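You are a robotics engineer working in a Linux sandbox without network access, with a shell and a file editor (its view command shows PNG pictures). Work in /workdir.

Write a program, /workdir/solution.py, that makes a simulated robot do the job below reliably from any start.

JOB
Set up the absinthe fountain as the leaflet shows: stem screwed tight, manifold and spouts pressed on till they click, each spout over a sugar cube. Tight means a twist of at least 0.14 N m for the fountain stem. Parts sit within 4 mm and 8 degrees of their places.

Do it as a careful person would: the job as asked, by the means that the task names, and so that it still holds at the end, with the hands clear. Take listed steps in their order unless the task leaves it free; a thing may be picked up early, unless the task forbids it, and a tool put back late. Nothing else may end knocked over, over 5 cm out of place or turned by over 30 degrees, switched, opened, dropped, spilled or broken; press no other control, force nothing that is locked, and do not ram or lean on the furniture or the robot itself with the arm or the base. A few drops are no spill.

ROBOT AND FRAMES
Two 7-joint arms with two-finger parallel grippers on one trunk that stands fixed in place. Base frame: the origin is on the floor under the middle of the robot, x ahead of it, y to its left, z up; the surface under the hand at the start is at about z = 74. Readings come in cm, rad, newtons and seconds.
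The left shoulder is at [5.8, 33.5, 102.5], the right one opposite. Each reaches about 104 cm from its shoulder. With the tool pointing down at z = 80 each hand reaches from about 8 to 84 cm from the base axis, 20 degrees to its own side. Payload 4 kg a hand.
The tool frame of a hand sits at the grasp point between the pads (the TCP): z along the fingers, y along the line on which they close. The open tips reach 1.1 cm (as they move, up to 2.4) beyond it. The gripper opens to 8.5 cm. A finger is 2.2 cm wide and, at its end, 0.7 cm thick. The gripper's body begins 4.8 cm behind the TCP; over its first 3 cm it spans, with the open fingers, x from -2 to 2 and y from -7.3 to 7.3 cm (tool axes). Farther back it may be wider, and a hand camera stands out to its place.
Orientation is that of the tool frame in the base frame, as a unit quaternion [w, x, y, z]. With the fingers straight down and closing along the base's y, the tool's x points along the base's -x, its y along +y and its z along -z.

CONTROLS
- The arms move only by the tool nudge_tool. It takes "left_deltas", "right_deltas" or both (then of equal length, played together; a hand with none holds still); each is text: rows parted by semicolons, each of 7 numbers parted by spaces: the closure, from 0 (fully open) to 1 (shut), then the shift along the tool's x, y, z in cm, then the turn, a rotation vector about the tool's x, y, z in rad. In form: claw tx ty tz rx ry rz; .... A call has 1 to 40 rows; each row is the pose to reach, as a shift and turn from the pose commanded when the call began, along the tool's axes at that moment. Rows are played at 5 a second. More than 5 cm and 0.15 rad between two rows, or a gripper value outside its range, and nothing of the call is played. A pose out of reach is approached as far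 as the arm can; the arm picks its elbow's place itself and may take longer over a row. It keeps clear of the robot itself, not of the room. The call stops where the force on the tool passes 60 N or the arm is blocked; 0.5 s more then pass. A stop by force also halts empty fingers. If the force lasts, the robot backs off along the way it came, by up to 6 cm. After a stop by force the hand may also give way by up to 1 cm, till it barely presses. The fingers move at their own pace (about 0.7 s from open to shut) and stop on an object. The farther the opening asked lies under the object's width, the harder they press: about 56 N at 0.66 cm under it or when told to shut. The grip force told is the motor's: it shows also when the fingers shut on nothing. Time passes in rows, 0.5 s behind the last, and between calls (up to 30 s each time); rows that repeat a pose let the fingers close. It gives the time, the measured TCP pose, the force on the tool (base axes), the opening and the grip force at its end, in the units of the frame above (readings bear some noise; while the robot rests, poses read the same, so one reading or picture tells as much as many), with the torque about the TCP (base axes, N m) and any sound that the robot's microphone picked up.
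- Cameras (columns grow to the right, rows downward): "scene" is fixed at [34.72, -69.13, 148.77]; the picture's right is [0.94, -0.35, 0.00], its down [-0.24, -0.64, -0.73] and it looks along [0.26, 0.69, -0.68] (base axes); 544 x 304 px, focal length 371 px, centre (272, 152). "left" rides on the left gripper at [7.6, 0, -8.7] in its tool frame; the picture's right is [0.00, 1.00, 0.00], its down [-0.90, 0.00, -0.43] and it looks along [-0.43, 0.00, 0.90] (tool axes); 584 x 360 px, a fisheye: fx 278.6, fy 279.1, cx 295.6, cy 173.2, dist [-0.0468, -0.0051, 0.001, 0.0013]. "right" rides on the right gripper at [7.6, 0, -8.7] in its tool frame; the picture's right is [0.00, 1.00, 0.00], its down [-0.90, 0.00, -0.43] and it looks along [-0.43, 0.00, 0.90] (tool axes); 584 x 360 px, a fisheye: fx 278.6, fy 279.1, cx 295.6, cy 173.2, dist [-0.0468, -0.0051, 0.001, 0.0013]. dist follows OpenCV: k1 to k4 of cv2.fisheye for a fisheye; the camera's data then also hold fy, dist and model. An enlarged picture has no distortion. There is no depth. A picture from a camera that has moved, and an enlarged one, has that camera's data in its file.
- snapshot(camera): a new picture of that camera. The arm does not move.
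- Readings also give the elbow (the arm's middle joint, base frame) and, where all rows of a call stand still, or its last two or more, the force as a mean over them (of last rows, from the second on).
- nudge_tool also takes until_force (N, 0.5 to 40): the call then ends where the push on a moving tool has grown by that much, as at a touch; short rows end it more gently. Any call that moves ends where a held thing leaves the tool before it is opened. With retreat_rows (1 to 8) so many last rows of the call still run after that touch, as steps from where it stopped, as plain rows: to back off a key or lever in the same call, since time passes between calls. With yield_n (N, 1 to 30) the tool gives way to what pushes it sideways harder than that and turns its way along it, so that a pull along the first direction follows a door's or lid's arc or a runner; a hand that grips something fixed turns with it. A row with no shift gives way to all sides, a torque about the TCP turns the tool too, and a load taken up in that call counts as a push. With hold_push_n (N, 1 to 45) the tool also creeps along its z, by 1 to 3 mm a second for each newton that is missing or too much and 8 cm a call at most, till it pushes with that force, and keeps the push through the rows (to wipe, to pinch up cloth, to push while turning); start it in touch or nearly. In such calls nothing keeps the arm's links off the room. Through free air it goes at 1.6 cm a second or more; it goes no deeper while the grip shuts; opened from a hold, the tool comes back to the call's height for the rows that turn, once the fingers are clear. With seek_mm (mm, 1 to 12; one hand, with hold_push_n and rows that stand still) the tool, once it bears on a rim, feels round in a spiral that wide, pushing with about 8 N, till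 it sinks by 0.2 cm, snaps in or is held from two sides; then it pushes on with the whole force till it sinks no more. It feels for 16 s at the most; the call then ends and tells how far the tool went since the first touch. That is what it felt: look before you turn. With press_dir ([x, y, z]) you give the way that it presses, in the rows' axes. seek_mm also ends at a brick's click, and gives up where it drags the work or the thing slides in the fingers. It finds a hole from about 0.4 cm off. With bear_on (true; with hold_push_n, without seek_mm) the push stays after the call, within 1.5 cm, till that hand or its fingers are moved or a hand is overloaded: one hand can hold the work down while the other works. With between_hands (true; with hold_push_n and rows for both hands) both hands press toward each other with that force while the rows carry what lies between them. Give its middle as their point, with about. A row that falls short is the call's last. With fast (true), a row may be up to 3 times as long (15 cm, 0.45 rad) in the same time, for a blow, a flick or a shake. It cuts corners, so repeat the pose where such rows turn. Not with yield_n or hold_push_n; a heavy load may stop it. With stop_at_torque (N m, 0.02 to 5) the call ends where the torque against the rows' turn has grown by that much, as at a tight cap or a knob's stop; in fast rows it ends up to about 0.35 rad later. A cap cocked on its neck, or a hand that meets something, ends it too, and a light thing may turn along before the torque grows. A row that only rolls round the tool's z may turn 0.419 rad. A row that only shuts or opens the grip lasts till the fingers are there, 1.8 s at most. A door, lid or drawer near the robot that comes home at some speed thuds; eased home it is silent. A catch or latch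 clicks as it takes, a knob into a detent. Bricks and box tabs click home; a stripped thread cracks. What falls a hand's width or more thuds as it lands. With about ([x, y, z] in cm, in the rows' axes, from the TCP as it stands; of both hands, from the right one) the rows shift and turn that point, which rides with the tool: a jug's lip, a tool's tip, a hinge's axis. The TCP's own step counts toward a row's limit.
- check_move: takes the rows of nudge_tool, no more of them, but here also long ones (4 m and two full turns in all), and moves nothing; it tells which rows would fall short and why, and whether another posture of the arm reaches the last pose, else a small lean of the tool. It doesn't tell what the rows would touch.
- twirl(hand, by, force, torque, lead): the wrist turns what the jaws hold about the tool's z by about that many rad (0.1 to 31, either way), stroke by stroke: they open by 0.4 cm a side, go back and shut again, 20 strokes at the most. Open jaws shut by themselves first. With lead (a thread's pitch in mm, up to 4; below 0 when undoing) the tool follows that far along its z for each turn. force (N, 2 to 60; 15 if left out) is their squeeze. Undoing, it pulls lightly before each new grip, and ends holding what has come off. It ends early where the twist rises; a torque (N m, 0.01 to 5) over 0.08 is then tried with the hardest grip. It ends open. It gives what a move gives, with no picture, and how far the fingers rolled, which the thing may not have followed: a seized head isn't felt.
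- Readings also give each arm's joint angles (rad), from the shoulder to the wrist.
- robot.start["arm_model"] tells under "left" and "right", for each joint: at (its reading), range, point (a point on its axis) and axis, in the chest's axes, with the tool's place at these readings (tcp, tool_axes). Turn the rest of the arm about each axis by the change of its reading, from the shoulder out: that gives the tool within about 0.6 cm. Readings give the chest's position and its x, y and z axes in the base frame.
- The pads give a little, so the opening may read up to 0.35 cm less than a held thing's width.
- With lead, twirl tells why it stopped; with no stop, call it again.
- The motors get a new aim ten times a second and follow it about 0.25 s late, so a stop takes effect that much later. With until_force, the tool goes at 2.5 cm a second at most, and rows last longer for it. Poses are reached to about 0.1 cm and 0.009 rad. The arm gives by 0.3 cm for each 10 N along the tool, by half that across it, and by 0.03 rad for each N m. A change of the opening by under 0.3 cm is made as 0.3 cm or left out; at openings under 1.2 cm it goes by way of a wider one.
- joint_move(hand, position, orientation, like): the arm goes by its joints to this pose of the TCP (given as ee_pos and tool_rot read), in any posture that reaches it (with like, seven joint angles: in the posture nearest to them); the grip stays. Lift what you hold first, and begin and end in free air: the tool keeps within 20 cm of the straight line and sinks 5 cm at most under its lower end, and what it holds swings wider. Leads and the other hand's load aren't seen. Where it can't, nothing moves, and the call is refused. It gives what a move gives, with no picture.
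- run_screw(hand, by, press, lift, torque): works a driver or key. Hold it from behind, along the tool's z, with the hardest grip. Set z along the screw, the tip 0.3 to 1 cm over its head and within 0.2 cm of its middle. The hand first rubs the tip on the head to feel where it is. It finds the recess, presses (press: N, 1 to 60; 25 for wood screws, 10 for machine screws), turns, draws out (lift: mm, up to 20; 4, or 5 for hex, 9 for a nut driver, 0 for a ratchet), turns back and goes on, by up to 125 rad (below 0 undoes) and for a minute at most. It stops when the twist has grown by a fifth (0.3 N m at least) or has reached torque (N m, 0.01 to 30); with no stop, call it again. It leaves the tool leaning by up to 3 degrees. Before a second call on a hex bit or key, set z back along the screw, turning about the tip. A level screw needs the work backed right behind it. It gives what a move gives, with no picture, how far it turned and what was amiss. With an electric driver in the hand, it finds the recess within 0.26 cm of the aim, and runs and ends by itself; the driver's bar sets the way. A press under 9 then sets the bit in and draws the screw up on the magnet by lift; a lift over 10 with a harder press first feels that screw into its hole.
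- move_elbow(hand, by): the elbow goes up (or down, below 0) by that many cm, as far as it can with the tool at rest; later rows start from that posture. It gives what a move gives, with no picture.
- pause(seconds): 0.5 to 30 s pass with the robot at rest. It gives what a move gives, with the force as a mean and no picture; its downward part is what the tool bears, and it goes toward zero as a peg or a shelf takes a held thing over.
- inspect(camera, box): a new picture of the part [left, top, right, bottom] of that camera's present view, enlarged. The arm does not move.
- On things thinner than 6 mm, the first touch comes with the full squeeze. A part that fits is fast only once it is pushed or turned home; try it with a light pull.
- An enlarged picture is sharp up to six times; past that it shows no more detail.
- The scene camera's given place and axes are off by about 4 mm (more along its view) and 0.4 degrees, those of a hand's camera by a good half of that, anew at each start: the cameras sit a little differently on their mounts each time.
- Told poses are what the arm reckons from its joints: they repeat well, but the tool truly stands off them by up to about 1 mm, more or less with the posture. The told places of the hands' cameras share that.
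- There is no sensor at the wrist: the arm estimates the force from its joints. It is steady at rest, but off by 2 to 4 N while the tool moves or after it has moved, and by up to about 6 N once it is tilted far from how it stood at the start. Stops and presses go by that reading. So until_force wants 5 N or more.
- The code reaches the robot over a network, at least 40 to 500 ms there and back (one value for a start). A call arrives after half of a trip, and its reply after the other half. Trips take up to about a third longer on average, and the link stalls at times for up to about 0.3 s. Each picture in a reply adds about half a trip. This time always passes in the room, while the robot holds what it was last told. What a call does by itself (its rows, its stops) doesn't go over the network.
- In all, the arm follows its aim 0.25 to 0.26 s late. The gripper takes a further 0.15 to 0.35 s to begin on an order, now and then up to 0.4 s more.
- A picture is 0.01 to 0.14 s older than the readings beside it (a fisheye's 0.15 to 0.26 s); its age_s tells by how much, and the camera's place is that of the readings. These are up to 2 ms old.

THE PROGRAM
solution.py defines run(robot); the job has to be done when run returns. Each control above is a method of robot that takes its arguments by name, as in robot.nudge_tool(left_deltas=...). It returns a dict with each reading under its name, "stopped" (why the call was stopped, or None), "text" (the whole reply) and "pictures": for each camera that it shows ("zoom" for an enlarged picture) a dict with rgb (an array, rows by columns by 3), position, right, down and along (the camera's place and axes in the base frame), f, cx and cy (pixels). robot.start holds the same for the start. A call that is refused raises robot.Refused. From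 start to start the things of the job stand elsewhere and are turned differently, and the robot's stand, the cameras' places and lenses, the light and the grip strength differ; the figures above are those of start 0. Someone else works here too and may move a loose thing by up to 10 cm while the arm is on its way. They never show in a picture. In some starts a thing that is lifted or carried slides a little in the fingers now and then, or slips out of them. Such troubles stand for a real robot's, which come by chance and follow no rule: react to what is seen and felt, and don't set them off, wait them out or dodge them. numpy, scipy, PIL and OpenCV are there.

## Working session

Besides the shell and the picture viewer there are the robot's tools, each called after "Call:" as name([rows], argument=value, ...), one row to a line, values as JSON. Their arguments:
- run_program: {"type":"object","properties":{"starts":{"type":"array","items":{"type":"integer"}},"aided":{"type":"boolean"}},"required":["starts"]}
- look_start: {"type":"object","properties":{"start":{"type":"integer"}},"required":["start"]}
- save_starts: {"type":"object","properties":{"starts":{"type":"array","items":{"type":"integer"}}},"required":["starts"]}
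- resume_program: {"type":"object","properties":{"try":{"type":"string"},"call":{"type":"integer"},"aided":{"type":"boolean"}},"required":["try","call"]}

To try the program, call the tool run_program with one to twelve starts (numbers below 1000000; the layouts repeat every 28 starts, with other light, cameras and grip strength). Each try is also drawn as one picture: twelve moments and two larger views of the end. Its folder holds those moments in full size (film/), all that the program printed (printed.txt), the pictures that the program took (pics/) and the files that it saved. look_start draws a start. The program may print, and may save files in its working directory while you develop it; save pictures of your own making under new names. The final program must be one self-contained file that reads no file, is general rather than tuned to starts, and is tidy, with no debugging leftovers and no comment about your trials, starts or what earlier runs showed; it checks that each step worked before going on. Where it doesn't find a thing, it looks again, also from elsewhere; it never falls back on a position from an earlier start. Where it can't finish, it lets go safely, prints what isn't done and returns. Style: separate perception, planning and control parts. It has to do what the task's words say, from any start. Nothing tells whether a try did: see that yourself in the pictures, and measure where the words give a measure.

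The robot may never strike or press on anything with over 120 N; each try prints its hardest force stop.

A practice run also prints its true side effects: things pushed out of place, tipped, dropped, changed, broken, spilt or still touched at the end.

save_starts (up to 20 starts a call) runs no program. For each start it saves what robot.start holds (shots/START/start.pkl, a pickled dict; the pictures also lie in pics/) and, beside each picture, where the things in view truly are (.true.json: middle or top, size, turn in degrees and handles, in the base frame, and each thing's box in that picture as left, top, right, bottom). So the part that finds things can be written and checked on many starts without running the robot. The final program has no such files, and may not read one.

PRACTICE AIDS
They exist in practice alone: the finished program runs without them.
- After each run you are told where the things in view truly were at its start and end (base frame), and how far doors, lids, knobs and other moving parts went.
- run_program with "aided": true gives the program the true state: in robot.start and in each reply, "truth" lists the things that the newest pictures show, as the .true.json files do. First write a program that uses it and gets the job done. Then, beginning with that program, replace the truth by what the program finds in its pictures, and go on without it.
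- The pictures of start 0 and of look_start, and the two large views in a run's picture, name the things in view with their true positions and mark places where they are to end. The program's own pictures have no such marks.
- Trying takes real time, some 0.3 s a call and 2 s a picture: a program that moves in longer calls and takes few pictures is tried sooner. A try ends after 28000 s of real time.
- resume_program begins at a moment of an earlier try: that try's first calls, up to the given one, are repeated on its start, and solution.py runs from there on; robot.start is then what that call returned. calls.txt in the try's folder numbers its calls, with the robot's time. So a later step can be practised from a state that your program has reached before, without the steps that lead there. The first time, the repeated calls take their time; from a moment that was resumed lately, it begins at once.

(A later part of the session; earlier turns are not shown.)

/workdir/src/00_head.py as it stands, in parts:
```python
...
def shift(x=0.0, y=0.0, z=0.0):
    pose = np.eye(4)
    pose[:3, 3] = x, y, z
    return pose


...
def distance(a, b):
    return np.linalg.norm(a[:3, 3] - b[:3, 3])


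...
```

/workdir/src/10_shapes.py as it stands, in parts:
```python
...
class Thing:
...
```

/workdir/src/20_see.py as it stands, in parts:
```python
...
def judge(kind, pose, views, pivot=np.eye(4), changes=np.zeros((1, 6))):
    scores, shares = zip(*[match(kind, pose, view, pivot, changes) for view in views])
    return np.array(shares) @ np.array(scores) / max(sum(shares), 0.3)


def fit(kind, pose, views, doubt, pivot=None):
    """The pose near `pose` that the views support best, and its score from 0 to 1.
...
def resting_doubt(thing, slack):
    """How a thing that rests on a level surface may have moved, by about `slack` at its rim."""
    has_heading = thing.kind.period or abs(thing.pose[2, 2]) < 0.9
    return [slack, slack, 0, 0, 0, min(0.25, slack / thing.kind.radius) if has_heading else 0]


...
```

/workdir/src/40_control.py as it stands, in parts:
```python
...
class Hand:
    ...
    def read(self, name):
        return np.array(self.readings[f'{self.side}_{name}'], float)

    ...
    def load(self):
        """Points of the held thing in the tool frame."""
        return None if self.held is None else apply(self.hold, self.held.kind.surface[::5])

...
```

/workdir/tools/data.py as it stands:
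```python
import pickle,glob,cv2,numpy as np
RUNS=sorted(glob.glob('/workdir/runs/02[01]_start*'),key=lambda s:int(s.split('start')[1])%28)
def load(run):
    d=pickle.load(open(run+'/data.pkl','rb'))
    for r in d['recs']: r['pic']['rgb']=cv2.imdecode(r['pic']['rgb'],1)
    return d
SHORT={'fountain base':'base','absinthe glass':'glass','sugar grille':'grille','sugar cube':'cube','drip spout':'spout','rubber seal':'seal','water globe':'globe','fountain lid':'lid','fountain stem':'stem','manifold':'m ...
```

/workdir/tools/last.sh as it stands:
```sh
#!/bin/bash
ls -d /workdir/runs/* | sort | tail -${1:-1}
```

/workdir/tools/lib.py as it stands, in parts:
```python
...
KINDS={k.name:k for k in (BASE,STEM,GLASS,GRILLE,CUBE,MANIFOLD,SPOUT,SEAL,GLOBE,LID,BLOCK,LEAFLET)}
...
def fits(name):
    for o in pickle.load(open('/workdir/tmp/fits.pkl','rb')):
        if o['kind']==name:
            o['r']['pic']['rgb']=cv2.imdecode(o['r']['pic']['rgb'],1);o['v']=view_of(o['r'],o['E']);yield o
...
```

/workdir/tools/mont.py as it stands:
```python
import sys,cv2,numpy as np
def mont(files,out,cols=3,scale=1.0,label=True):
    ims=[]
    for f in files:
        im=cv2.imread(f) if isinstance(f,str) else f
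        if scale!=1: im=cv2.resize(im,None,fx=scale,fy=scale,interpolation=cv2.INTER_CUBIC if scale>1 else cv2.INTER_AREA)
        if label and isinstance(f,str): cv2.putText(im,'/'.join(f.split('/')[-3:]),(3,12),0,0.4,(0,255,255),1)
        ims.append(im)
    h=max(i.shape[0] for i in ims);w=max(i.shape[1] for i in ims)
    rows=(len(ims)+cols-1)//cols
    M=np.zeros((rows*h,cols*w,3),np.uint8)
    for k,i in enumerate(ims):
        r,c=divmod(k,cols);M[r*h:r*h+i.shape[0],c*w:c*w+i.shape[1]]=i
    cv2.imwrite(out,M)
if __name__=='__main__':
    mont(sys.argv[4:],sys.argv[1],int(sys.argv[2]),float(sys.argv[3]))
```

```bash
cd /workdir; cat src/50_job.py; cat dev/debug.py; cat tools/build.sh tools/lg.sh tools/v.sh
```

```text
# ------------------------------------------------------------------ the job

@dataclass(eq=False)
class Seat:
    """Where a part belongs: at `place` on the part of the seat `support`.

    Put on lightly it stands `proud` above that; put on off centre, `rim` above it.
    """
    kind: Kind
    support: 'Seat'
    place: np.ndarray
    rim: float
    proud: float = 0.0
    thing: Thing = None

    @property
    def goal(self):
        return self.support.thing.pose @ self.place


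def leaflet_steps(base):
    """The seats in the order in which the leaflet fills them."""
    stem = Seat(STEM, base, shift(z=1.8), 1.2, 0.4)
    glasses = [Seat(GLASS, base, shift(side * RING_OFFSET, 0, 1.2), 0.6) for side in (1, -1)]
    grilles = [Seat(GRILLE, glass, shift(z=8.1), 0.7) for glass in glasses]
    cubes = [Seat(CUBE, grille, shift(z=0.75), 0.9) for grille in grilles]
    manifold = Seat(MANIFOLD, stem, shift(z=11.05), 1.35, 0.15)
    spouts = [Seat(SPOUT, manifold, turn(z=yaw) @ shift(SOCKET_OFFSET, 0, SOCKET_TOP + 0.05), 1.45, 0.2) for yaw in (0, np.pi)]
    seal = Seat(SEAL, manifold, shift(z=2.55), 2.45, 0.5)
    globe = Seat(GLOBE, seal, shift(z=1.25), 1.75)
    return [stem, *glasses, *grilles, *cubes, manifold, *spouts, seal, globe, Seat(LID, globe, shift(z=10.2), 0.8)]


SEARCH_OFFSETS = [(0, 0), (0, 0)] + [(radius * np.cos(angle), radius * np.sin(angle))
                                     for radius, count in ((0.13, 6), (0.26, 12)) for angle in around(count)]
TIGHTENING_TORQUE, THREAD_LEAD = 0.25, 1.25
PRESSES = {MANIFOLD: (np.eye(4), 5.0, 3.75, 55), SPOUT: (shift(x=0.45), 1.35, 0.0, 40), SEAL: (np.eye(4), 3.0, 3.4, 28)}


class Job:
    def __init__(self, robot):
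        readings = dict(robot.start)
        self.hands = [Hand(robot, side, readings) for side in ('left', 'right')]
        self.by_arm = {hand.arm: hand for hand in self.hands}
        self.place = Workplace(self.hands)
        self.base = Seat(BASE, None, np.eye(4), 0)
        self.seats = leaflet_steps(self.base)

    # Moving parts about

    def pick(self, hand, thing, stance):
        thing.pose, grasp = stance.pose, stance.grasp
        hand.grip(grasp.opening)
        self.place.go(hand, stance.tool @ shift(z=-BACK))
        thing.pose, _ = self.place.sight(hand, thing, resting_doubt(thing, 0.45))
        self.close_in(hand, thing, grasp)
        thing.pose, _ = self.place.sight(hand, thing, resting_doubt(thing, 0.15))
        hand.take(thing, grasp)
        thing.pose, _ = self.place.sight(hand, thing, resting_doubt(thing, 0.12))
        hand.hold = inverse(hand.pose) @ thing.pose
        hand.move(lifted(hand.aim, RISE), step=1.5)

    def close_in(self, hand, thing, grasp):
        tool = thing.pose @ grasp.pose
        hand.move(tool @ shift(z=-0.6 * BACK))
        if not hand.line(tool, step=0.5, until_force=9) and distance(hand.pose, tool) > 0.2:
            raise Lost(thing, f'the {hand.side} hand met something on its way to the {thing.kind.name}')

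    def put_down(self, hand, stance):
        """Sets the held thing down on the table."""
        self.place.go(hand, lifted(stance.pose @ inverse(hand.hold), RISE))
        self.place.sight_held(hand)
        tool = stance.pose @ inverse(hand.hold)
        hand.move(lifted(tool, 1.0))
        hand.touch_down(lifted(tool, -0.15))
        hand.held.pose = stance.pose
        hand.release()
        hand.back_off()

    def hand_over(self, give, take):
        giver, taker = self.by_arm[give.arm], self.by_arm[take.arm]
        thing = giver.held
        self.place.go(giver, give.pose @ inverse(giver.hold))
        self.place.sight_held(giver)
        giver.move(give.pose @ inverse(giver.hold))
        taker.grip(take.grasp.opening)
        taker.travel(take.tool @ shift(z=-BACK), self.place.space(taker))
        spin = inverse(give.pose) @ take.pose
        seen, _ = self.place.sight(taker, thing, [0.25, 0.25, 0.15, 0, 0, 0])
        taken = Thing(thing.kind, seen @ spin)
        self.close_in(taker, taken, take.grasp)
        taker.take(taken, take.grasp)
        thing.pose, taker.held = taken.pose, thing
        giver.release()
        giver.back_off()
        self.place.sight_held(taker, 1.5)
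        self.place.park(giver)
        return taker

    def bring(self, seat):
        """Gets a part into a hand that can fit it; returns the hand and its stance at the seat."""
        holder = next((hand for hand in self.hands if hand.held), None)
        thing = holder.held if holder else min(self.place.loose(seat.kind), key=lambda thing: distance(thing.pose, seat.goal))
        for _ in range(3):
            held = holder and holder.held and (holder.arm, holder.grasp)
            transfer = plan_transfer(list(self.by_arm), thing, seat.goal, self.place.space(without=thing), held)
            hand = self.by_arm[transfer.pick.arm]
            if not held:
                self.pick(hand, thing, transfer.pick)
            if transfer.meeting:
                hand = self.hand_over(*transfer.meeting)
            if transfer.final:
                return hand, transfer.place
            self.put_down(hand, transfer.place)
        raise Trouble(f'the {thing.kind.name} does not get to its place')

    # Fitting

    def sight_support(self, hand, seat, tool):
        """Looks past the held part at what it is to be put on."""
        support, space = seat.support.thing, self.place.space(hand)
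        outward = unit(tool[:3, 0] * [1, 1, 0])
        for aside, rise, yaw in itertools.product((6, 3, 0), (RISE, RISE + 4), (0, 0.6, -0.6)):
            axis = shift(*seat.goal[:3, 3])
            lookout = axis @ turn(z=yaw) @ shift(*rise * UP - aside * outward) @ inverse(axis) @ tool
            posture = hand.arm.solve(lookout)
            if posture is not None and space.clearance(hand.arm.balls(posture, hand.gap, hand.load())) > 2:
                break
        else:
            lookout = lifted(tool, RISE)
        self.place.go(hand, lookout)
        if support.kind is BASE:
            pose, _ = self.place.sight(hand, support, [0.3, 0.3, 0, 0, 0, 0.015], seat.goal[:3, 3], 6.5)
            self.move_base(pose)
        else:
            top = np.array([*support.pose[:2, 3], support.surface()[:, 2].max() - 1])
            support.pose, _ = self.place.sight(hand, support, resting_doubt(support, 0.15), top, 5.5)

    def move_base(self, pose):
        change = pose @ inverse(self.base.thing.pose)
        for thing in self.place.things:
            if thing.fitted:
                thing.pose = change @ thing.pose

    def insert(self, hand, seat, spin):
        """Lowers the held part into its seat; where it lands on the rim, tries again close by."""
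        for x, y in SEARCH_OFFSETS:
            self.place.sight_held(hand)
            tool = shift(x, y) @ seat.goal @ spin @ inverse(hand.hold)
            hand.move(lifted(tool, seat.rim + 0.6), step=1.0)
            height = hand.touch_down(lifted(tool, -0.2)) - 0.2
            if height < (seat.proud + seat.rim) / 2:
                return
            hand.move(lifted(tool, seat.rim + 0.6))
        raise Trouble(f'the {seat.kind.name} does not go into its place')

    def screw(self, hand, seat, stance):
        """Turns the stem down its thread till it is tight."""
        hand.release()
        hand.move(lifted(stance, seat.proud), step=0.5)
        rolled = 0
        for _ in range(4):
            reply = hand.call('twirl', hand=hand.side, by=25, force=20, torque=TIGHTENING_TORQUE, lead=THREAD_LEAD)
            hand.aim = hand.pose
            rolled += reply['fingers rolled']
            if 'rose to the torque' in str(reply['stopped']):
                return
        raise Trouble('the stem does not get tight')

    def press_home(self, seat):
        """Presses a part home with the fingertips."""
        offset, height, gap, limit = PRESSES[seat.kind]
        touches = [Grasp(offset @ from_above(height, yaw) @ turn(y=pitch) @ shift(1.1 * bool(pitch), 0, -tip_reach(gap)),
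                         gap, 0, gap, 5 * pitch, True) for pitch in LEANS[:3] for yaw in (0, np.pi / 2, np.pi)[::2 if gap == 0 else 1]]
        options = stances(itertools.product(self.by_arm, touches), seat.kind, seat.thing.pose, self.place.space(without=seat.thing))
        stance = min(options.values(), key=lambda stance: stance.cost + 0.02 * distance(self.by_arm[stance.arm].pose, stance.tool))
        hand = self.by_arm[stance.arm]
        hand.grip(gap)
        self.place.go(hand, lifted(stance.tool, RISE))
        pose = seat.thing.pose
        seat.thing.pose = stance.pose
        seen, _ = self.place.sight(hand, seat.thing, [0.15, 0.15, 0.1, 0, 0, 0])
        seat.thing.pose = pose
        hand.move(shift(*(seen - stance.pose)[:2, 3], 1.2) @ stance.tool)
        hand.clicked = False
        hand.press(limit)
        hand.line(lifted(hand.pose, RISE), step=1.0)
        return hand

    def install(self, seat):
        hand, stance = self.bring(seat)
        thing, spin = hand.held, inverse(seat.goal) @ stance.pose
        self.sight_support(hand, seat, stance.tool)
        hand.move(lifted(seat.goal @ spin @ inverse(hand.hold), RISE))
        hand.clicked = False
        self.insert(hand, seat, spin)
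        if seat.kind is STEM:
            self.screw(hand, seat, seat.goal @ spin @ stance.grasp.pose)
        else:
            if seat.kind is SPOUT:
                hand.press(22)
            hand.release()
        thing.pose, thing.fitted, seat.thing = seat.goal, True, thing
        hand.back_off()
        if seat.kind is SEAL or seat.kind in PRESSES and not hand.clicked:
            self.check(hand, seat)
            hand = self.press_home(seat)
        self.check(hand, seat)

    def check(self, hand, seat):
        thing = seat.thing
        top = np.array([*thing.middle[:2], thing.surface()[:, 2].max() - 1])
        pose, _ = self.place.sight(hand, thing, [0.2, 0.2, 0.25, 0.03, 0.03, 0.04 if thing.kind.period else 0], top)

    def run(self):
        place = self.place
        for hand in self.hands:
            hand.grip(FULL_GAP)
            place.park(hand)
        place.take_stock()
        self.base.thing = place.loose(BASE)[0]
        self.base.thing.fitted = True
        for hand in self.hands:
            place.calibrate(hand)
        for seat in self.seats:
            for attempt in range(4):
                try:
                    self.install(seat)
                    break
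                except Lost as lost:
                    print(lost)
                    for hand in self.hands:
                        if distance(hand.pose, hand.home) > 1 and hand.held is None:
                            hand.back_off()
                    if lost.thing.fitted or any(hand.held is lost.thing for hand in self.hands):
                        return
                    place.things.remove(lost.thing)
                    place.take_stock(lost.thing.middle)
        for hand in self.hands:
            place.park(hand)


def run(robot):
    Job(robot).run()

# ---- dev only: logging
import time as _time, pickle as _pickle, traceback as _tb
np.set_printoptions(precision=2,suppress=True,linewidth=200)
def LOG(*a):
    with open('log.txt','a') as f: print(*a,file=f)
_call=Hand.call
_N=[0];_TRUTH=[[]];_REC=[]
_f=lambda v,n=2:' '.join(f'{x:.{n}f}' for x in v)
def _logged(s,control,**kw):
    _N[0]+=1;got=[]
    class R:
        Refused=s.robot.Refused
        def __getattr__(_,n):
            def g(**k): r=getattr(real,n)(**k);got.append(r);return r
            return g
    real=s.robot;s.robot=R()
    try: return _call(s,control,**kw)
    except Trouble as e:
        LOG('#',_N[0],s.side[0],control,'TROUBLE',e);raise
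    finally:
        s.robot=real
        if got:
            r=got[0]
            if control in('snapshot','inspect'): _TRUTH[0]=r.get('truth') or []
            else:
                extra=[l for l in r['text'].split('\n') if not l.startswith(('t:','left_','right_','chest','left joints','right joints'))]
                extra=[l.replace("the force on the tool changed by as much as was asked; the commanded pose now lies on the row's line, as far along as the tool got","UNTIL")[:330] for l in extra]
                o=' '.join(f'{k}={v}' for k,v in kw.items() if k not in('hand','position','orientation','like') and 'deltas' not in k)
                LOG(f"#{_N[0]} {r.get('t')} {s.side[0]} {control[:5]} {o} p={_f(s.pose[:3,3])} F={_f(s.force,1)} g={s.gap}/{s.read('gripper_force')} {' | '.join(extra)}")
Hand.call=_logged
_LONG={'base':'fountain base','glass':'absinthe glass','grille':'sugar grille','cube':'sugar cube','spout':'drip spout','seal':'rubber seal','globe':'water globe','lid':'fountain lid','stem':'fountain stem','manifold':'manifold'}
_BOX={'base':(0,0,1.5),'glass':(0,0,4.4),'grille':(0,0,.85),'cube':(0,0,.8),'spout':(3.125,0,.475),'seal':(0,0,1.5),'globe':(0,0,5.5),'lid':(0,0,2.05),'stem':(0,0,6.2),'manifold':(0,0,2.5)}
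def _vs(kind,pose):
    c=apply(pose,_BOX[kind.name]);ts=[t for t in _TRUTH[0] if t['name']==_LONG[kind.name]]
    o=f'c={_f(c)} tilt={np.degrees(tilt_of(pose)):.1f} yaw={np.degrees(yaw_of(pose)):.1f}'
    if ts:
        t=min(ts,key=lambda t:np.linalg.norm(c-t['centre']));o+=f" | TRUE d={_f(c-t['centre'])} tilt={t['tilt']} yaw={t['yaw']} z={t['foot_top_z']}"
    return o
_fit=fit
def fit(kind,pose,views,doubt,pivot=None):
    P,s=_fit(kind,pose,views,doubt,pivot)
    import sys
    who=[sys._getframe(k).f_code.co_name for k in(1,2)]
    if who[0].startswith('sight') or who[0]=='check':
        v=views[0];LOG(f"#{_N[0]}    {who[1]}/{who[0]} {kind.name} s={s:.2f} (was {judge(kind,pose,views)[0]:.2f}) moved {_f(apply(P,kind.middle)-apply(pose,kind.middle))} {np.degrees(np.linalg.norm(rotation_vector(P@inverse(pose)))):.1f}deg",_vs(kind,P))
        im=v.rgb[:,:,::-1].copy();im[~v.valid]//=2
        for u in v.project(kind.edges(P,v.eye)[0]): cv2.circle(im,(int(u[0]*16),int(u[1]*16)),14,(0,0,255),-1,cv2.LINE_AA,4)
        cv2.putText(im,f'{_N[0]} {who[1]} {s:.2f}',(4,24),0,0.8,(0,255,255),2);cv2.imwrite(f'v{_N[0]:04d}.jpg',im)
        _REC.append(dict(n=_N[0],who=who,kind=kind.name,pose=pose,P=P,s=s,doubt=doubt,pivot=pivot,truth=[t for t in _TRUTH[0] if t['name']==_LONG[kind.name]],
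            view={k:(cv2.imencode('.png',np.uint8(x))[1] if k in('rgb','valid') else x) for k,x in v.__dict__.items() if k not in('edges','colours')}))
    return P,s
_pt=plan_transfer
def plan_transfer(arms,thing,*a,**k):
    T=_pt(arms,thing,*a,**k);nm=lambda st:'LR'[int(st.arm.shoulder[1]<0)]+f'{st.cost:.1f} tilt {180-np.degrees(tilt_of(st.tool)):.0f}'
    LOG('== plan',thing.kind.name,_f(thing.middle,1),nm(T.pick),'meet' if T.meeting else '>',nm(T.place),'final' if T.final else 'relay',_f(T.place.pose[:3,3],1));return T
_id=Overview.identify
def _identify(s,kind,count,known):
    r=_id(s,kind,count,known);LOG('== found',kind.name,[(_f(t.middle,1),round(np.degrees(tilt_of(t.pose)))) for t in r]);return r
Overview.identify=_identify
_run=run
def run(robot):
    t=_time.time()
    try: _run(robot)
    except Exception: LOG(_tb.format_exc());print(_tb.format_exc()[-600:])
    LOG('real',round(_time.time()-t),'calls',_N[0]);_pickle.dump(_REC,open('rec.pkl','wb'))
#!/bin/bash
cd /workdir; cat src/*.py > solution.py; for f in "$@"; do cat dev/$f.py >> solution.py; done; python3 -c "import solution" && wc -l solution.py; rm -rf __pycache__
#!/bin/bash
# key lines of a run's log
grep -v -E "^#[0-9]+ [0-9.]+ [lr] (joint|nudge) +(until_force=9 )?p=[^F]*F=[^g]*g=[0-9.]+/[0-9.]+ *$" ${1:-$(/workdir/tools/last.sh)}/log.txt | sed 's/stopped in row/row/; s/(\(left\|right\) hand)//; s/until_force/uf/' | cut -c1-${2:-230}
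#!/bin/bash
# v.sh RUN scale cols n1 n2 ...
R=$(ls -d /workdir/runs/$1*|tail -1); S=$2; C=$3; shift 3; python3 - "$R" $S $C "$@" <<'P'
import sys;sys.path[:0]=['/workdir/tools']
from mont import *
mont([f'{sys.argv[1]}/v{int(n):04d}.jpg' for n in sys.argv[4:]],'/workdir/tmp/m.png',int(sys.argv[3]),float(sys.argv[2]),False)
P
```

View /workdir/start0/pics/000_scene.png

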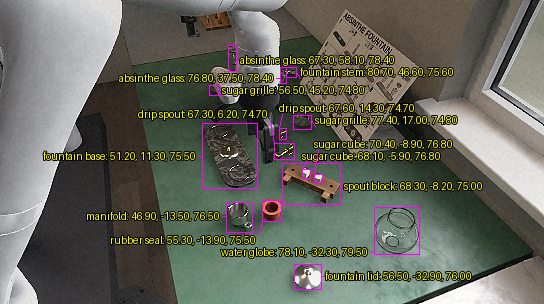

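```bash
cd /workdir; ls runs | tail -20; ls runs/023*| head -30; cat tools/lib.py; cat tmp/pl.py; tools/lg.sh runs/023_start1 200 | sed -n 1,400p | grep -v calibrate | sed -n 12,110p
```

```text
016_start1
017_start1
018_start1
019_start1
020_start0
020_start2
021_start11
021_start13
021_start29
021_start3
021_start32
021_start34
021_start36
021_start38
021_start40
021_start5
021_start7
021_start9
022_start1
023_start1
calls.txt
film
film.png
log.txt
pics
printed.txt
rec.pkl
solution.py
v0035.jpg
v0037.jpg
v0039.jpg
v0041.jpg
v0043.jpg
v0045.jpg
v0047.jpg
v0049.jpg
v0052.jpg
v0054.jpg
v0056.jpg
v0058.jpg
v0060.jpg
v0062.jpg
v0064.jpg
v0066.jpg
v0070.jpg
v0073.jpg
v0075.jpg
v0081.jpg
v0085.jpg
v0091.jpg
import sys,time;sys.path[:0]=['/workdir/tools']
from data import *
from mont import mont
for _f in ('00_head','10_shapes','20_see','30_plan','35_grasps'): exec(compile(open(f'/workdir/src/{_f}.py').read(),f'/workdir/src/{_f}.py','exec'))
np.set_printoptions(precision=2,suppress=True,linewidth=200)
KINDS={k.name:k for k in (BASE,STEM,GLASS,GRILLE,CUBE,MANIFOLD,SPOUT,SEAL,GLOBE,LID,BLOCK,LEAFLET)}
def true_pose(t):
    k=KINDS[SHORT[t['name']]];z=76 if k is CUBE else TABLE
    return k,shift(*t['centre'][:2],z)@turn(z=np.radians(t['yaw']))@k.rests[0]
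def view_of(r,err=np.eye(4)): return View(r['pic'],r['tool'],err,apply(r['tool'],finger_shells(r['gap'])))
def draw(view,kind,pose,im=None,scale=1,col=(0,0,255)):
    if im is None:
        im=view.rgb[:,:,::-1].copy();im[~view.valid]//=2
        if scale!=1: im=cv2.resize(im,None,fx=scale,fy=scale,interpolation=cv2.INTER_CUBIC)
    P,T,W=kind.edges(pose,view.eye)
    for u,w in zip((view.project(P)+0.5)*scale-0.5,W): cv2.circle(im,(int(u[0]*16),int(u[1]*16)),14,col if w>0.6 else (255,128,0),-1,cv2.LINE_AA,4)
    return im
def doubt_of(k,s=0.35,a=0.08): return [s,s,0,0,0,a if k.period or abs(k.rests[0][2,2])<0.9 else 0]
def fits(name):
    for o in pickle.load(open('/workdir/tmp/fits.pkl','rb')):
        if o['kind']==name:
            o['r']['pic']['rgb']=cv2.imdecode(o['r']['pic']['rgb'],1);o['v']=view_of(o['r'],o['E']);yield o
def recs(run):
    R=pickle.load(open(glob.glob(f'/workdir/runs/{run}*')[-1]+'/rec.pkl','rb'))
    for r in R:
        v=View.__new__(View);v.__dict__.update(r['view']);v.rgb=cv2.imdecode(v.rgb,1);v.valid=cv2.imdecode(v.valid,0)>0;r['v']=v
    return R
def remask(v,gap):
    pic=dict(f=v.focal[0],cx=v.centre[0],cy=v.centre[1],rgb=v.rgb,right=v.pose[:3,0],down=v.pose[:3,1],along=v.pose[:3,2],position=v.pose[:3,3])
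    return View(pic,v.tool,np.eye(4),apply(v.tool,finger_shells(gap)))
exec(open('tools/lib.py').read())
st=pickle.load(open('shots/1/start.pkl','rb'))
arms=[Kinematics(st['arm_model'][s],st['chest position']) for s in('left','right')];nm={arms[0]:'L',arms[1]:'R'}
for idx in map(int,sys.argv[1].split(',')):
    d=load(RUNS[idx]);things=[Thing(*true_pose(t)) for t in d['things'] if t['name'] in SHORT]
    B=[t for t in things if t.kind is BASE][0].pose;print(RUNS[idx][-7:],B[:2,3],round(np.degrees(yaw_of(B))),end=': ')
    H=turn(z=np.pi)
    for k,g in((STEM,shift(z=1.8)),(GLASS,shift(9.7,0,1.2)),(GLASS,shift(-9.7,0,1.2)),(GRILLE,shift(9.7,0,9.3)),(GRILLE,shift(-9.7,0,9.3)),(CUBE,shift(9.7,0,10)),(CUBE,shift(-9.7,0,10)),(MANIFOLD,shift(z=12.85)),(SPOUT,shift(3.4,0,15.5)),(SPOUT,H@shift(3.4,0,15.5)),(SEAL,shift(z=15.4)),(GLOBE,shift(z=16.65)),(LID,shift(z=26.85))):
        th=[t for t in things if t.kind is k and not t.fitted][0];t0=time.time();o=''
        try:
            for _ in range(3):
                T=plan_transfer(arms,th,B@g,Space([t for t in things if t is not th]));th.pose=T.place.pose
                o+=f'{nm[T.pick.arm]}{T.pick.cost:.1f}'+(f'x{T.meeting[1].cost:.1f}' if T.meeting else '>')+f'{nm[T.place.arm]}{T.place.cost:.1f} '
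                if T.final: break
        except Trouble as e: o+='!!!'+str(e)
        th.pose=B@g;th.fitted=True;dt=time.time()-t0;print(k.name[:3],o+(f'[{dt:.0f}s]' if dt>3 else ''),end='|',flush=True)
    print()
== found cube [('70.3 -13.3 76.8', 0), ('70.9 -9.5 76.8', 0)]
== plan stem 70.5 16.7 75.6 L0.2 tilt 2 meet R0.0 tilt 0 final 54.6 7.5 75.8
#70    pick/sight stem s=0.55 (was 0.41) moved 0.04 -0.31 0.00 0.4deg c=70.56 16.44 75.58 tilt=92.4 yaw=88.0 | TRUE d=-0.04 0.04 -0.02 tilt=92 yaw=-92.0 z=[73.5, 77.7]
#73    pick/sight stem s=0.64 (was 0.58) moved 0.04 0.05 0.00 0.0deg c=70.60 16.49 75.58 tilt=92.4 yaw=88.0 | TRUE d=-0.00 0.09 -0.02 tilt=92 yaw=-92.0 z=[73.5, 77.7]
#75    pick/sight stem s=0.60 (was 0.51) moved -0.09 -0.01 0.00 0.1deg c=70.51 16.48 75.58 tilt=92.4 yaw=88.1 | TRUE d=0.01 0.08 -0.02 tilt=92 yaw=-138.0 z=[73.5, 77.7]
#81    hand_over/sight_held stem s=0.61 (was 0.43) moved -0.04 -0.14 -0.15 0.7deg c=48.00 -10.16 96.03 tilt=0.4 yaw=-78.3 | TRUE d=-0.10 -0.16 -0.17 tilt=0 yaw=104.0 z=[90.0, 102.4]
#85    hand_over/sight stem s=0.76 (was 0.44) moved 0.29 0.20 0.10 0.0deg c=48.33 -9.82 96.33 tilt=0.5 yaw=-78.2 | TRUE d=0.23 -0.02 -0.07 tilt=0 yaw=104.0 z=[90.2, 102.6]
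#91    hand_over/sight_held stem s=0.72 (was 0.41) moved 0.02 -0.14 -0.08 0.4deg c=48.40 -9.98 96.13 tilt=0.3 yaw=-153.2 | TRUE d=0.20 -0.08 -0.17 tilt=0 yaw=104.0 z=[90.1, 102.5]
#98    sight_support/sight base s=0.80 (was 0.34) moved 0.06 -0.50 0.00 0.1deg c=54.65 6.96 75.50 tilt=0.0 yaw=104.0 | TRUE d=0.25 -0.04 0.00 tilt=0 yaw=-76.0 z=[74.0, 77.0]
#100    insert/sight_held stem s=0.71 (was 0.57) moved -0.00 -0.08 0.02 0.1deg c=54.68 6.85 88.02 tilt=0.1 yaw=-136.0 | TRUE d=0.18 -0.05 -0.08 tilt=1 yaw=121.0 z=[81.9, 94.4]
#102 292.5 r nudge uf=6 p=54.65 7.14 88.26 F=-1.0 0.9 2.6 g=2.73/44.9 row 10 : UNTIL
#104    insert/sight_held stem s=0.68 (was 0.60) moved -0.01 0.03 0.03 0.4deg c=54.61 7.04 83.73 tilt=0.4 yaw=-136.0 | TRUE d=0.21 0.04 -0.07 tilt=0 yaw=121.0 z=[77.6, 90.0]
#106 300.2 r nudge uf=6 p=54.52 7.11 87.42 F=-0.3 -0.4 2.5 g=2.73/44.8 row 14 : UNTIL
#109 369.7 r twirl by=25 force=20 torque=0.25 lead=1.25 p=54.35 7.03 87.21 F=-1.3 0.2 0.6 g=4.13/0.1 fingers rolled: 15.708 | strokes: 6
#110 396.8 r twirl by=25 force=20 torque=0.25 lead=1.25 p=54.36 6.94 87.16 F=0.2 -0.3 0.6 g=4.1/0.2 fingers rolled: 2.496 | strokes: 3 | stopped: the twist at the wrist rose to the torque asked for
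#112    check/sight stem s=0.73 (was 0.46) moved -0.12 -0.04 0.02 0.4deg c=54.53 6.92 82.02 tilt=0.4 yaw=104.0 | TRUE d=0.13 0.02 0.02 tilt=0 yaw=124.0 z=[75.8, 88.2]
== plan glass 37.3 19.0 78.3 L0.0 tilt 0 > L0.0 tilt 0 final 52.3 16.4 75.2
#116    pick/sight glass s=0.71 (was 0.24) moved -0.33 -0.19 0.00 0.0deg c=36.99 18.80 78.40 tilt=0.0 yaw=150.0 | TRUE d=-0.01 0.10 0.00 tilt=0 yaw=-70.0 z=[74.0, 82.8]
#119    pick/sight glass s=0.61 (was 0.47) moved -0.01 -0.05 0.00 0.0deg c=36.98 18.75 78.40 tilt=0.0 yaw=150.0 | TRUE d=-0.02 0.05 0.00 tilt=0 yaw=-70.0 z=[74.0, 82.8]
#121    pick/sight glass s=0.60 (was 0.48) moved 0.03 0.05 0.00 0.0deg c=37.01 18.80 78.40 tilt=0.0 yaw=150.0 | TRUE d=-0.09 -0.00 0.00 tilt=0 yaw=-70.0 z=[74.0, 82.8]
#124    sight_support/sight base s=0.79 (was 0.49) moved -0.23 0.20 0.00 0.5deg c=54.42 7.15 75.50 tilt=0.0 yaw=104.5 | TRUE d=0.02 0.25 0.00 tilt=0 yaw=-76.0 z=[74.0, 77.0]
#126    insert/sight_held glass s=0.61 (was 0.39) moved 0.05 0.00 0.14 0.3deg c=52.02 16.55 85.67 tilt=0.2 yaw=164.7 | TRUE d=0.02 0.05 -0.03 tilt=0 yaw=-53.0 z=[81.3, 90.1]
#128 444.2 l nudge uf=6 p=51.97 16.57 84.05 F=0.7 0.7 3.8 g=5.58/19.2 
#131    check/sight glass s=0.70 (was 0.50) moved 0.06 0.04 -0.00 0.1deg c=52.05 16.59 79.60 tilt=0.1 yaw=104.5 | TRUE d=-0.05 0.09 -0.00 tilt=0 yaw=-53.0 z=[75.2, 84.0]
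== plan glass 68.7 43.8 78.3 L0.0 tilt 0 > L0.0 tilt 0 final 56.9 -2.2 75.2
#134    pick/sight glass s=0.62 (was 0.27) moved 0.08 -0.23 0.00 0.0deg c=68.81 43.58 78.40 tilt=0.0 yaw=-165.0 | TRUE d=-0.09 0.08 0.00 tilt=0 yaw=-64.0 z=[74.0, 82.8]
#137    pick/sight glass s=0.58 (was 0.54) moved -0.03 -0.02 0.00 0.0deg c=68.79 43.57 78.40 tilt=0.0 yaw=-165.0 | TRUE d=-0.11 0.07 0.00 tilt=0 yaw=-64.0 z=[74.0, 82.8]
#139    pick/sight glass s=0.53 (was 0.37) moved -0.01 0.07 0.00 0.0deg c=68.77 43.64 78.40 tilt=0.0 yaw=-165.0 | TRUE d=-0.13 0.04 0.00 tilt=0 yaw=-64.0 z=[74.0, 82.8]
#144    sight_support/sight base s=0.62 (was 0.31) moved 0.13 -0.19 0.00 1.2deg c=54.55 6.96 75.50 tilt=0.0 yaw=103.3 | TRUE d=0.15 0.06 0.00 tilt=0 yaw=-76.0 z=[74.0, 77.0]
#146    insert/sight_held glass s=0.61 (was 0.45) moved 0.04 -0.08 0.11 0.2deg c=56.80 -2.59 85.65 tilt=0.2 yaw=148.4 | TRUE d=-0.00 0.01 0.05 tilt=0 yaw=-110.0 z=[81.2, 90.0]
#148 480.6 l nudge uf=6 p=56.73 -2.49 84.10 F=-0.1 1.7 3.0 g=5.5/18.6 
#151    check/sight glass s=0.68 (was 0.60) moved -0.04 0.06 -0.05 0.3deg c=56.74 -2.42 79.55 tilt=0.3 yaw=103.3 | TRUE d=-0.06 0.08 -0.05 tilt=0 yaw=-110.0 z=[75.2, 84.0]
== plan grille 45.4 33.7 74.8 L0.0 tilt 0 > L0.6 tilt 0 final 52.3 16.4 83.3
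#156    pick/sight grille s=0.73 (was 0.35) moved 0.06 -0.46 0.00 0.0deg c=45.43 33.23 74.85 tilt=0.0 yaw=180.0 | TRUE d=-0.07 0.03 0.05 tilt=0 yaw=100.0 z=[74.0, 75.7]
#159    pick/sight grille s=0.71 (was 0.66) moved -0.00 -0.02 0.00 0.0deg c=45.43 33.21 74.85 tilt=0.0 yaw=180.0 | TRUE d=-0.07 0.01 0.05 tilt=0 yaw=100.0 z=[74.0, 75.7]
#161    pick/sight grille s=0.68 (was 0.54) moved -0.03 0.05 0.00 0.0deg c=45.40 33.25 74.85 tilt=0.0 yaw=180.0 | TRUE d=-0.10 0.05 -0.05 tilt=0 yaw=100.0 z=[74.0, 75.7]
#164    sight_support/sight glass s=0.62 (was 0.27) moved -0.26 0.17 0.00 0.0deg c=52.06 16.57 79.60 tilt=0.0 yaw=103.3 | TRUE d=-0.04 0.07 0.00 tilt=0 yaw=-53.0 z=[75.2, 84.0]
#166    insert/sight_held grille s=0.69 (was 0.50) moved -0.01 -0.04 -0.06 0.4deg c=52.05 16.53 90.09 tilt=0.5 yaw=163.2 | TRUE d=-0.05 0.03 -0.01 tilt=0 yaw=83.0 z=[89.2, 91.0]
#168 513.2 l nudge uf=6 p=52.14 16.55 85.99 F=2.7 0.6 1.0 g=5.62/38.0 
#171    check/sight grille s=0.70 (was 0.54) moved 0.02 0.00 -0.03 0.2deg c=52.08 16.57 84.12 tilt=0.2 yaw=103.3 | TRUE d=-0.02 0.07 0.02 tilt=0 yaw=83.0 z=[83.3, 85.0]
== plan grille 55.6 36.3 74.8 L0.0 tilt 0 > L0.6 tilt 0 final 56.8 -2.5 83.3
#174    pick/sight grille s=0.73 (was 0.35) moved -0.02 -0.41 0.00 0.0deg c=55.60 35.90 74.85 tilt=0.0 yaw=180.0 | TRUE d=-0.10 0.10 0.05 tilt=0 yaw=144.0 z=[74.0, 75.7]
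#177    pick/sight grille s=0.73 (was 0.56) moved -0.01 -0.04 0.00 0.0deg c=55.59 35.85 74.85 tilt=0.0 yaw=180.0 | TRUE d=-0.11 0.05 0.05 tilt=0 yaw=144.0 z=[74.0, 75.7]
#179    pick/sight grille s=0.69 (was 0.53) moved 0.01 0.06 0.00 0.0deg c=55.60 35.91 74.85 tilt=0.0 yaw=180.0 | TRUE d=-0.10 0.01 -0.05 tilt=0 yaw=143.0 z=[74.0, 75.7]
#184    sight_support/sight glass s=0.65 (was 0.60) moved -0.02 0.02 0.00 0.0deg c=56.76 -2.45 79.60 tilt=0.0 yaw=103.3 | TRUE d=-0.04 0.05 0.00 tilt=0 yaw=-110.0 z=[75.2, 84.0]
#186    insert/sight_held grille s=0.69 (was 0.58) moved 0.01 -0.00 0.05 0.0deg c=56.76 -2.44 90.17 tilt=0.1 yaw=148.5 | TRUE d=-0.04 0.06 -0.03 tilt=0 yaw=112.0 z=[89.3, 91.1]
#188 545.6 l nudge uf=6 p=56.78 -2.46 86.03 F=2.6 0.4 3.5 g=5.66/42.5 
#191    check/sight grille s=0.70 (was 0.43) moved 0.07 -0.02 -0.02 0.2deg c=56.83 -2.47 84.13 tilt=0.2 yaw=103.3 | TRUE d=0.03 0.03 0.03 tilt=0 yaw=112.0 z=[83.3, 85.0]
== plan cube 70.9 -9.5 76.8 R2.5 tilt 0 > R3.0 tilt 0 final 52.1 16.6 84.0
#195    pick/sight cube s=0.76 (was 0.25) moved 0.10 -0.21 0.00 2.5deg c=71.01 -9.67 76.80 tilt=0.0 yaw=-105.7 | TRUE d=0.21 0.03 0.00 tilt=0 yaw=-106.0 z=[76.0, 77.6]
#198    pick/sight cube s=0.38 (was 0.14) moved -0.03 -0.02 0.00 0.1deg c=70.98 -9.69 76.80 tilt=0.0 yaw=-105.9 | TRUE d=0.18 0.01 0.00 tilt=0 yaw=-106.0 z=[76.0, 77.6]
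#200    pick/sight cube s=0.40 (was 0.12) moved 0.04 0.02 0.00 0.5deg c=71.02 -9.67 76.80 tilt=0.0 yaw=-105.4 | TRUE d=0.02 0.03 0.00 tilt=0 yaw=-105.0 z=[76.0, 77.6]
#205    sight_support/sight grille s=0.79 (was 0.46) moved 0.26 -0.09 0.00 0.0deg c=52.32 16.48 84.15 tilt=0.0 yaw=103.3 | TRUE d=0.22 -0.02 0.05 tilt=0 yaw=83.0 z=[83.3, 85.0]
#207    insert/sight_held cube s=0.39 (was 0.11) moved -0.12 -0.05 -0.34 2.4deg c=52.18 16.37 90.47 tilt=2.3 yaw=-166.8 | TRUE d=-0.12 -0.13 -0.33 tilt=0 yaw=-167.0 z=[90.0, 91.6]
#209 593.6 r nudge uf=6 p=52.56 16.57 86.96 F=1.0 1.0 1.3 g=1.6/19.1 
#212    check/sight cube s=0.55 (was 0.23) moved 0.15 -0.05 -0.31 1.1deg c=52.47 16.43 84.54 tilt=1.0 yaw=102.8 | TRUE d=0.07 -0.07 -0.26 tilt=0 yaw=-167.0 z=[84.0, 85.6]
== plan cube 70.3 -13.3 76.8 R2.2 tilt 0 > R2.3 tilt 0 final 56.8 -2.5 84.0
#215    pick/sight cube s=0.67 (was 0.34) moved 0.08 -0.08 0.00 9.9deg c=70.41 -13.41 76.80 tilt=0.0 yaw=178.4 | TRUE d=0.21 -0.01 0.00 tilt=0 yaw=-92.0 z=[76.0, 77.6]
#218    pick/sight cube s=0.65 (was 0.46) moved -0.00 -0.03 0.00 0.2deg c=70.40 -13.44 76.80 tilt=0.0 yaw=178.2 | TRUE d=0.20 -0.04 0.00 tilt=0 yaw=-92.0 z=[76.0, 77.6]
#220    pick/sight cube s=0.65 (was 0.59) moved -0.00 -0.03 0.00 0.6deg c=70.40 -13.47 76.80 tilt=0.0 yaw=178.8 | TRUE d=0.20 0.03 0.00 tilt=0 yaw=-91.0 z=[76.0, 77.6]
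#224    sight_support/sight grille s=0.79 (was 0.47) moved 0.29 -0.11 0.00 0.0deg c=57.05 -2.56 84.15 tilt=0.0 yaw=103.3 | TRUE d=0.25 -0.06 0.05 tilt=0 yaw=112.0 z=[83.3, 85.0]
#226    insert/sight_held cube s=0.67 (was 0.30) moved -0.24 -0.10 -0.27 2.4deg c=56.82 -2.70 90.56 tilt=2.5 yaw=-167.5 | TRUE d=-0.08 -0.10 -0.34 tilt=0 yaw=-77.0 z=[90.1, 91.7]
#228 623.3 r nudge uf=6 p=57.40 -2.38 86.94 F=0.7 -0.1 0.4 g=1.6/19.6 
#231    check/sight cube s=0.70 (was 0.51) moved 0.15 0.03 -0.31 1.5deg c=57.20 -2.53 84.54 tilt=1.5 yaw=103.4 | TRUE d=0.00 -0.03 -0.26 tilt=0 yaw=-76.0 z=[84.0, 85.6]
== plan manifold 45.6 -23.0 76.5 R0.0 tilt 0 > R0.0 tilt 0 final 54.6 7.0 86.8
#234    pick/sight manifold s=0.74 (was 0.42) moved 0.14 -0.30 0.00 0.9deg c=45.79 -23.29 76.50 tilt=0.0 yaw=84.6 | TRUE d=0.29 0.01 0.00 tilt=0 yaw=-95.0 z=[74.0, 79.0]
#237    pick/sight manifold s=0.75 (was 0.72) moved 0.01 0.02 0.00 0.0deg c=45.80 -23.27 76.50 tilt=0.0 yaw=84.6 | TRUE d=0.30 0.03 0.00 tilt=0 yaw=-95.0 z=[74.0, 79.0]
#239    pick/sight manifold s=0.75 (was 0.57) moved 0.03 -0.10 0.00 0.0deg c=45.83 -23.37 76.50 tilt=0.0 yaw=84.6 | TRUE d=0.23 0.03 0.00 tilt=0 yaw=-96.0 z=[74.0, 79.0]
#242    sight_support/sight stem s=0.77 (was 0.66) moved 0.04 -0.01 0.00 0.0deg c=54.59 6.95 82.00 tilt=0.0 yaw=103.3 | TRUE d=0.19 0.05 0.00 tilt=0 yaw=124.0 z=[75.8, 88.2]
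#244    insert/sight_held manifold s=0.77 (was 0.55) moved -0.08 -0.09 -0.04 0.5deg c=54.48 6.87 95.27 tilt=0.6 yaw=103.3 | TRUE d=0.18 -0.03 -0.03 tilt=0 yaw=-77.0 z=[92.8, 97.8]
#246 656.0 r nudge uf=6 p=54.58 7.18 92.26 F=-0.3 0.7 1.0 g=4.76/47.6 row 15 : UNTIL
#249    check/sight manifold s=0.76 (was 0.73) moved 0.00 -0.00 0.03 0.6deg c=54.59 6.95 89.38 tilt=0.2 yaw=102.8 | TRUE d=0.19 -0.05 -0.12 tilt=0 yaw=-77.0 z=[87.0, 92.0]
#252    press_home/sight manifold s=0.72 (was 0.64) moved -0.01 -0.00 0.08 0.0deg c=54.58 6.95 89.43 tilt=0.0 yaw=103.3 | TRUE d=0.18 -0.05 -0.07 tilt=0 yaw=-77.0 z=[87.0, 92.0]
#254 670.4 r nudge uf=6 p=54.64 6.94 94.31 F=-0.6 1.2 3.3 g=3.78/0.2 row 11 : UNTIL
#269 696.4 r nudge  p=54.52 6.93 94.21 F=-1.2 -3.1 38.0 g=3.59/6.8 heard: snap
#270 698.1 r nudge  p=54.25 6.89 95.73 F=0.4 1.3 0.2 g=3.74/0.0 row 5 : the held thing left the tool; the commanded pose is now the measured one
#271    check/sight manifold s=0.73 (was 0.61) moved -0.01 0.04 0.05 0.4deg c=54.58 6.99 89.40 tilt=0.2 yaw=102.9 | TRUE d=0.18 -0.01 0.10 tilt=0 yaw=-78.0 z=[86.8, 91.8]
== plan spout 79.9 -25.2 74.8 R1.9 tilt 15 meet L2.4 tilt 10 final 53.8 10.3 89.5
#276    pick/sight spout s=0.57 (was 0.33) moved -0.02 -0.30 0.00 0.2deg c=79.89 -25.55 74.75 tilt=90.0 yaw=-63.1 | TRUE d=0.29 -0.05 0.05 tilt=90 yaw=-63.0 z=[73.9, 75.5]
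#279    pick/sight spout s=0.52 (was 0.50) moved 0.03 0.02 0.00 0.2deg c=79.93 -25.52 74.75 tilt=90.0 yaw=-63.3 | TRUE d=0.33 -0.02 0.05 tilt=90 yaw=-63.0 z=[73.9, 75.5]
#281    pick/sight spout s=0.57 (was 0.35) moved 0.18 0.09 0.00 0.1deg c=80.11 -25.44 74.75 tilt=90.0 yaw=-63.4 | TRUE d=0.31 -0.04 0.05 tilt=89 yaw=-62.0 z=[73.9, 75.6]
#289    hand_over/sight_held spout s=0.48 (was 0.40) moved 0.17 0.20 0.07 1.2deg c=45.36 1.58 90.52 tilt=0.4 yaw=154.8 | TRUE d=0.26 0.18 -0.08 tilt=0 yaw=156.0 z=[88.7, 92.6]
#293    hand_over/sight spout s=0.46 (was 0.33) moved -0.38 0.02 -0.27 0.0deg c=44.78 1.35 90.19 tilt=0.2 yaw=153.6 | TRUE d=-0.12 0.15 -0.31 tilt=1 yaw=155.0 z=[88.6, 92.5]
#299    hand_over/sight_held spout s=0.63 (was 0.44) moved -0.28 0.39 -0.28 4.6deg c=44.51 1.75 89.90 tilt=2.8 yaw=149.9 | TRUE d=-0.39 0.55 -0.60 tilt=1 yaw=155.0 z=[88.6, 92.5]
#303    sight_support/sight manifold s=0.76 (was 0.42) moved -0.19 0.04 0.00 0.6deg c=54.40 6.99 89.35 tilt=0.0 yaw=102.7 | TRUE d=-0.00 -0.01 0.05 tilt=0 yaw=-78.0 z=[86.8, 91.8]
#305    insert/sight_held spout s=0.63 (was 0.54) moved -0.10 0.03 -0.11 1.5deg c=52.85 13.35 95.91 tilt=0.8 yaw=103.6 | TRUE d=0.05 0.75 -0.79 tilt=3 yaw=108.0 z=[94.5, 98.8]
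#307 782.0 l nudge uf=6 p=53.72 10.05 94.26 F=2.1 0.9 0.7 g=1.4/45.1 row 8 : UNTIL
#309    insert/sight_held spout s=0.53 (was 0.45) moved -0.05 -0.03 0.44 7.1deg c=52.95 13.34 92.51 tilt=7.4 yaw=102.8 | TRUE d=0.05 0.74 -0.49 tilt=1 yaw=107.0 z=[91.0, 95.0]
#311 787.5 l nudge uf=6 p=53.67 10.40 94.15 F=2.4 2.5 0.8 g=1.4/45.8 row 7 : UNTIL
#313    insert/sight_held spout s=0.56 (was 0.46) moved -0.03 -0.05 -0.20 2.7deg c=52.93 13.23 91.88 tilt=2.8 yaw=103.3 | TRUE d=0.03 0.63 -1.12 tilt=1 yaw=107.0 z=[91.0, 95.1]
#315 792.9 l nudge uf=6 p=53.86 10.20 94.33 F=1.3 0.4 0.4 g=1.4/45.4 row 7 : UNTIL
#317    insert/sight_held spout s=0.56 (was 0.54) moved 0.01 -0.03 -0.00 1.0deg c=53.10 13.28 91.99 tilt=0.9 yaw=102.7 | TRUE d=-0.00 0.68 -1.11 tilt=4 yaw=107.0 z=[90.9, 95.3]
#319 798.3 l nudge uf=6 p=53.75 10.37 94.26 F=1.8 1.0 0.3 g=1.4/45.7 row 8 : UNTIL
#321    insert/sight_held spout s=0.59 (was 0.52) moved 0.02 0.05 -0.06 1.0deg c=53.12 13.45 91.98 tilt=0.9 yaw=102.6 | TRUE d=0.02 0.65 -1.12 tilt=4 yaw=107.0 z=[90.9, 95.3]
#323 803.6 l nudge uf=6 p=53.74 10.26 94.29 F=1.8 1.4 -0.2 g=1.4/45.9 row 7 : UNTIL
#325    insert/sight_held spout s=0.59 (was 0.50) moved -0.00 -0.05 -0.01 0.3deg c=52.86 13.43 91.95 tilt=0.6 yaw=102.8 | TRUE d=0.06 0.73 -1.15 tilt=4 yaw=107.0 z=[90.9, 95.3]
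#327 808.8 l nudge uf=6 p=53.59 10.19 94.27 F=1.1 1.5 0.1 g=1.4/45.8 row 7 : UNTIL
#329    insert/sight_held spout s=0.55 (was 0.49) moved -0.00 0.05 -0.04 0.8deg c=52.78 13.37 92.01 tilt=0.4 yaw=102.8 | TRUE d=-0.02 0.67 -1.19 tilt=4 yaw=107.0 z=[90.9, 95.4]
#331 814.2 l nudge uf=6 p=53.66 10.09 94.30 F=1.6 0.8 -0.6 g=1.4/45.7 row 7 : UNTIL
```

```bash
cd /workdir; cat > tmp/null.py <<'E'
exec(open('tools/lib.py').read())
rng=np.random.default_rng(1)
for name in ('stem','glass','grille','cube','manifold','spout','seal','globe','lid'):
    k=KINDS[name];good=[];null=[]
    for i,o in enumerate(fits(name)):
        if i==0 and name=='stem': print(o.keys(),o['r'].keys())
        if i%2: continue
        P=o['P'];v=o['v']
        good.append(judge(k,P,[v])[0])
        a=rng.uniform(0,6.28);r=rng.uniform(1.5,3.5)
        Q=shift(r*np.cos(a),r*np.sin(a))@P
        F,s=fit(k,Q,[v],resting_doubt(Thing(k,Q),0.45))
        if distance(F,P)>0.4: null.append(s)
    print(name,len(good),'good',np.percentile(good,[0,10,50]),'null',np.percentile(null,[50,90,100]))
E
python3 tmp/null.py; python3 - <<'E'
exec(open('tools/lib.py').read())
for i,r in enumerate(RUNS):
    d=load(r);print(i,r[-8:],[(t['centre'][:2],t['yaw']) for t in d['things'] if 'drip' in t['name']])
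E
```

```text
dict_keys(['run', 'r', 'E', 'kind', 'T', 'P', 's', 'v']) dict_keys(['tag', 'side', 'tool', 'gap', 'pic', 'thing'])
stem 14 good [0.49 0.51 0.58] null [0.28 0.34 0.35]
glass 28 good [0.   0.6  0.68] null [0.07 0.15 0.19]
grille 28 good [0.55 0.62 0.69] null [0.33 0.39 0.42]
cube 28 good [0.6  0.65 0.72] null [0.21 0.58 0.78]
manifold 14 good [0.68 0.71 0.74] null [0.34 0.36 0.38]
spout 28 good [0.48 0.51 0.55] null [0.2  0.27 0.28]
seal 14 good [0.58 0.83 0.87] null [0.12 0.13 0.13]
globe 14 good [0.64 0.7  0.75] null [0.13 0.19 0.21]
lid 14 good [0.8  0.8  0.84] null [0.31 0.37 0.39]
0 0_start0 [([67.3, 6.2], 24.0), ([67.6, 14.3], 10.0)]
1 _start29 [([38.1, -36.8], -89.0), ([79.6, -25.5], -63.0)]
2 0_start2 [([78.9, 0.4], -104.0), ([39.4, -7.3], 111.0)]
3 1_start3 [([65.0, 7.6], -32.0), ([53.8, -5.5], 119.0)]
4 _start32 [([67.2, -12.1], 14.0), ([71.3, -37.2], -71.0)]
5 1_start5 [([57.9, 6.4], 26.0), ([78.2, -14.9], -77.0)]
6 _start34 [([76.1, 28.8], -115.0), ([72.5, 10.3], -19.0)]
7 1_start7 [([55.6, 6.1], 47.0), ([34.0, -10.1], -98.0)]
8 _start36 [([52.6, -36.2], -55.0), ([52.9, -24.5], -21.0)]
9 1_start9 [([56.8, -34.7], 94.0), ([68.7, -36.2], 30.0)]
10 _start38 [([78.8, -7.2], 126.0), ([37.9, -27.3], -7.0)]
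11 _start11 [([78.8, 2.3], -118.0), ([78.4, -8.4], -90.0)]
12 _start40 [([62.8, 12.5], 89.0), ([47.3, -19.5], 75.0)]
13 _start13 [([39.9, -13.3], 161.0), ([79.5, -13.4], -156.0)]
```

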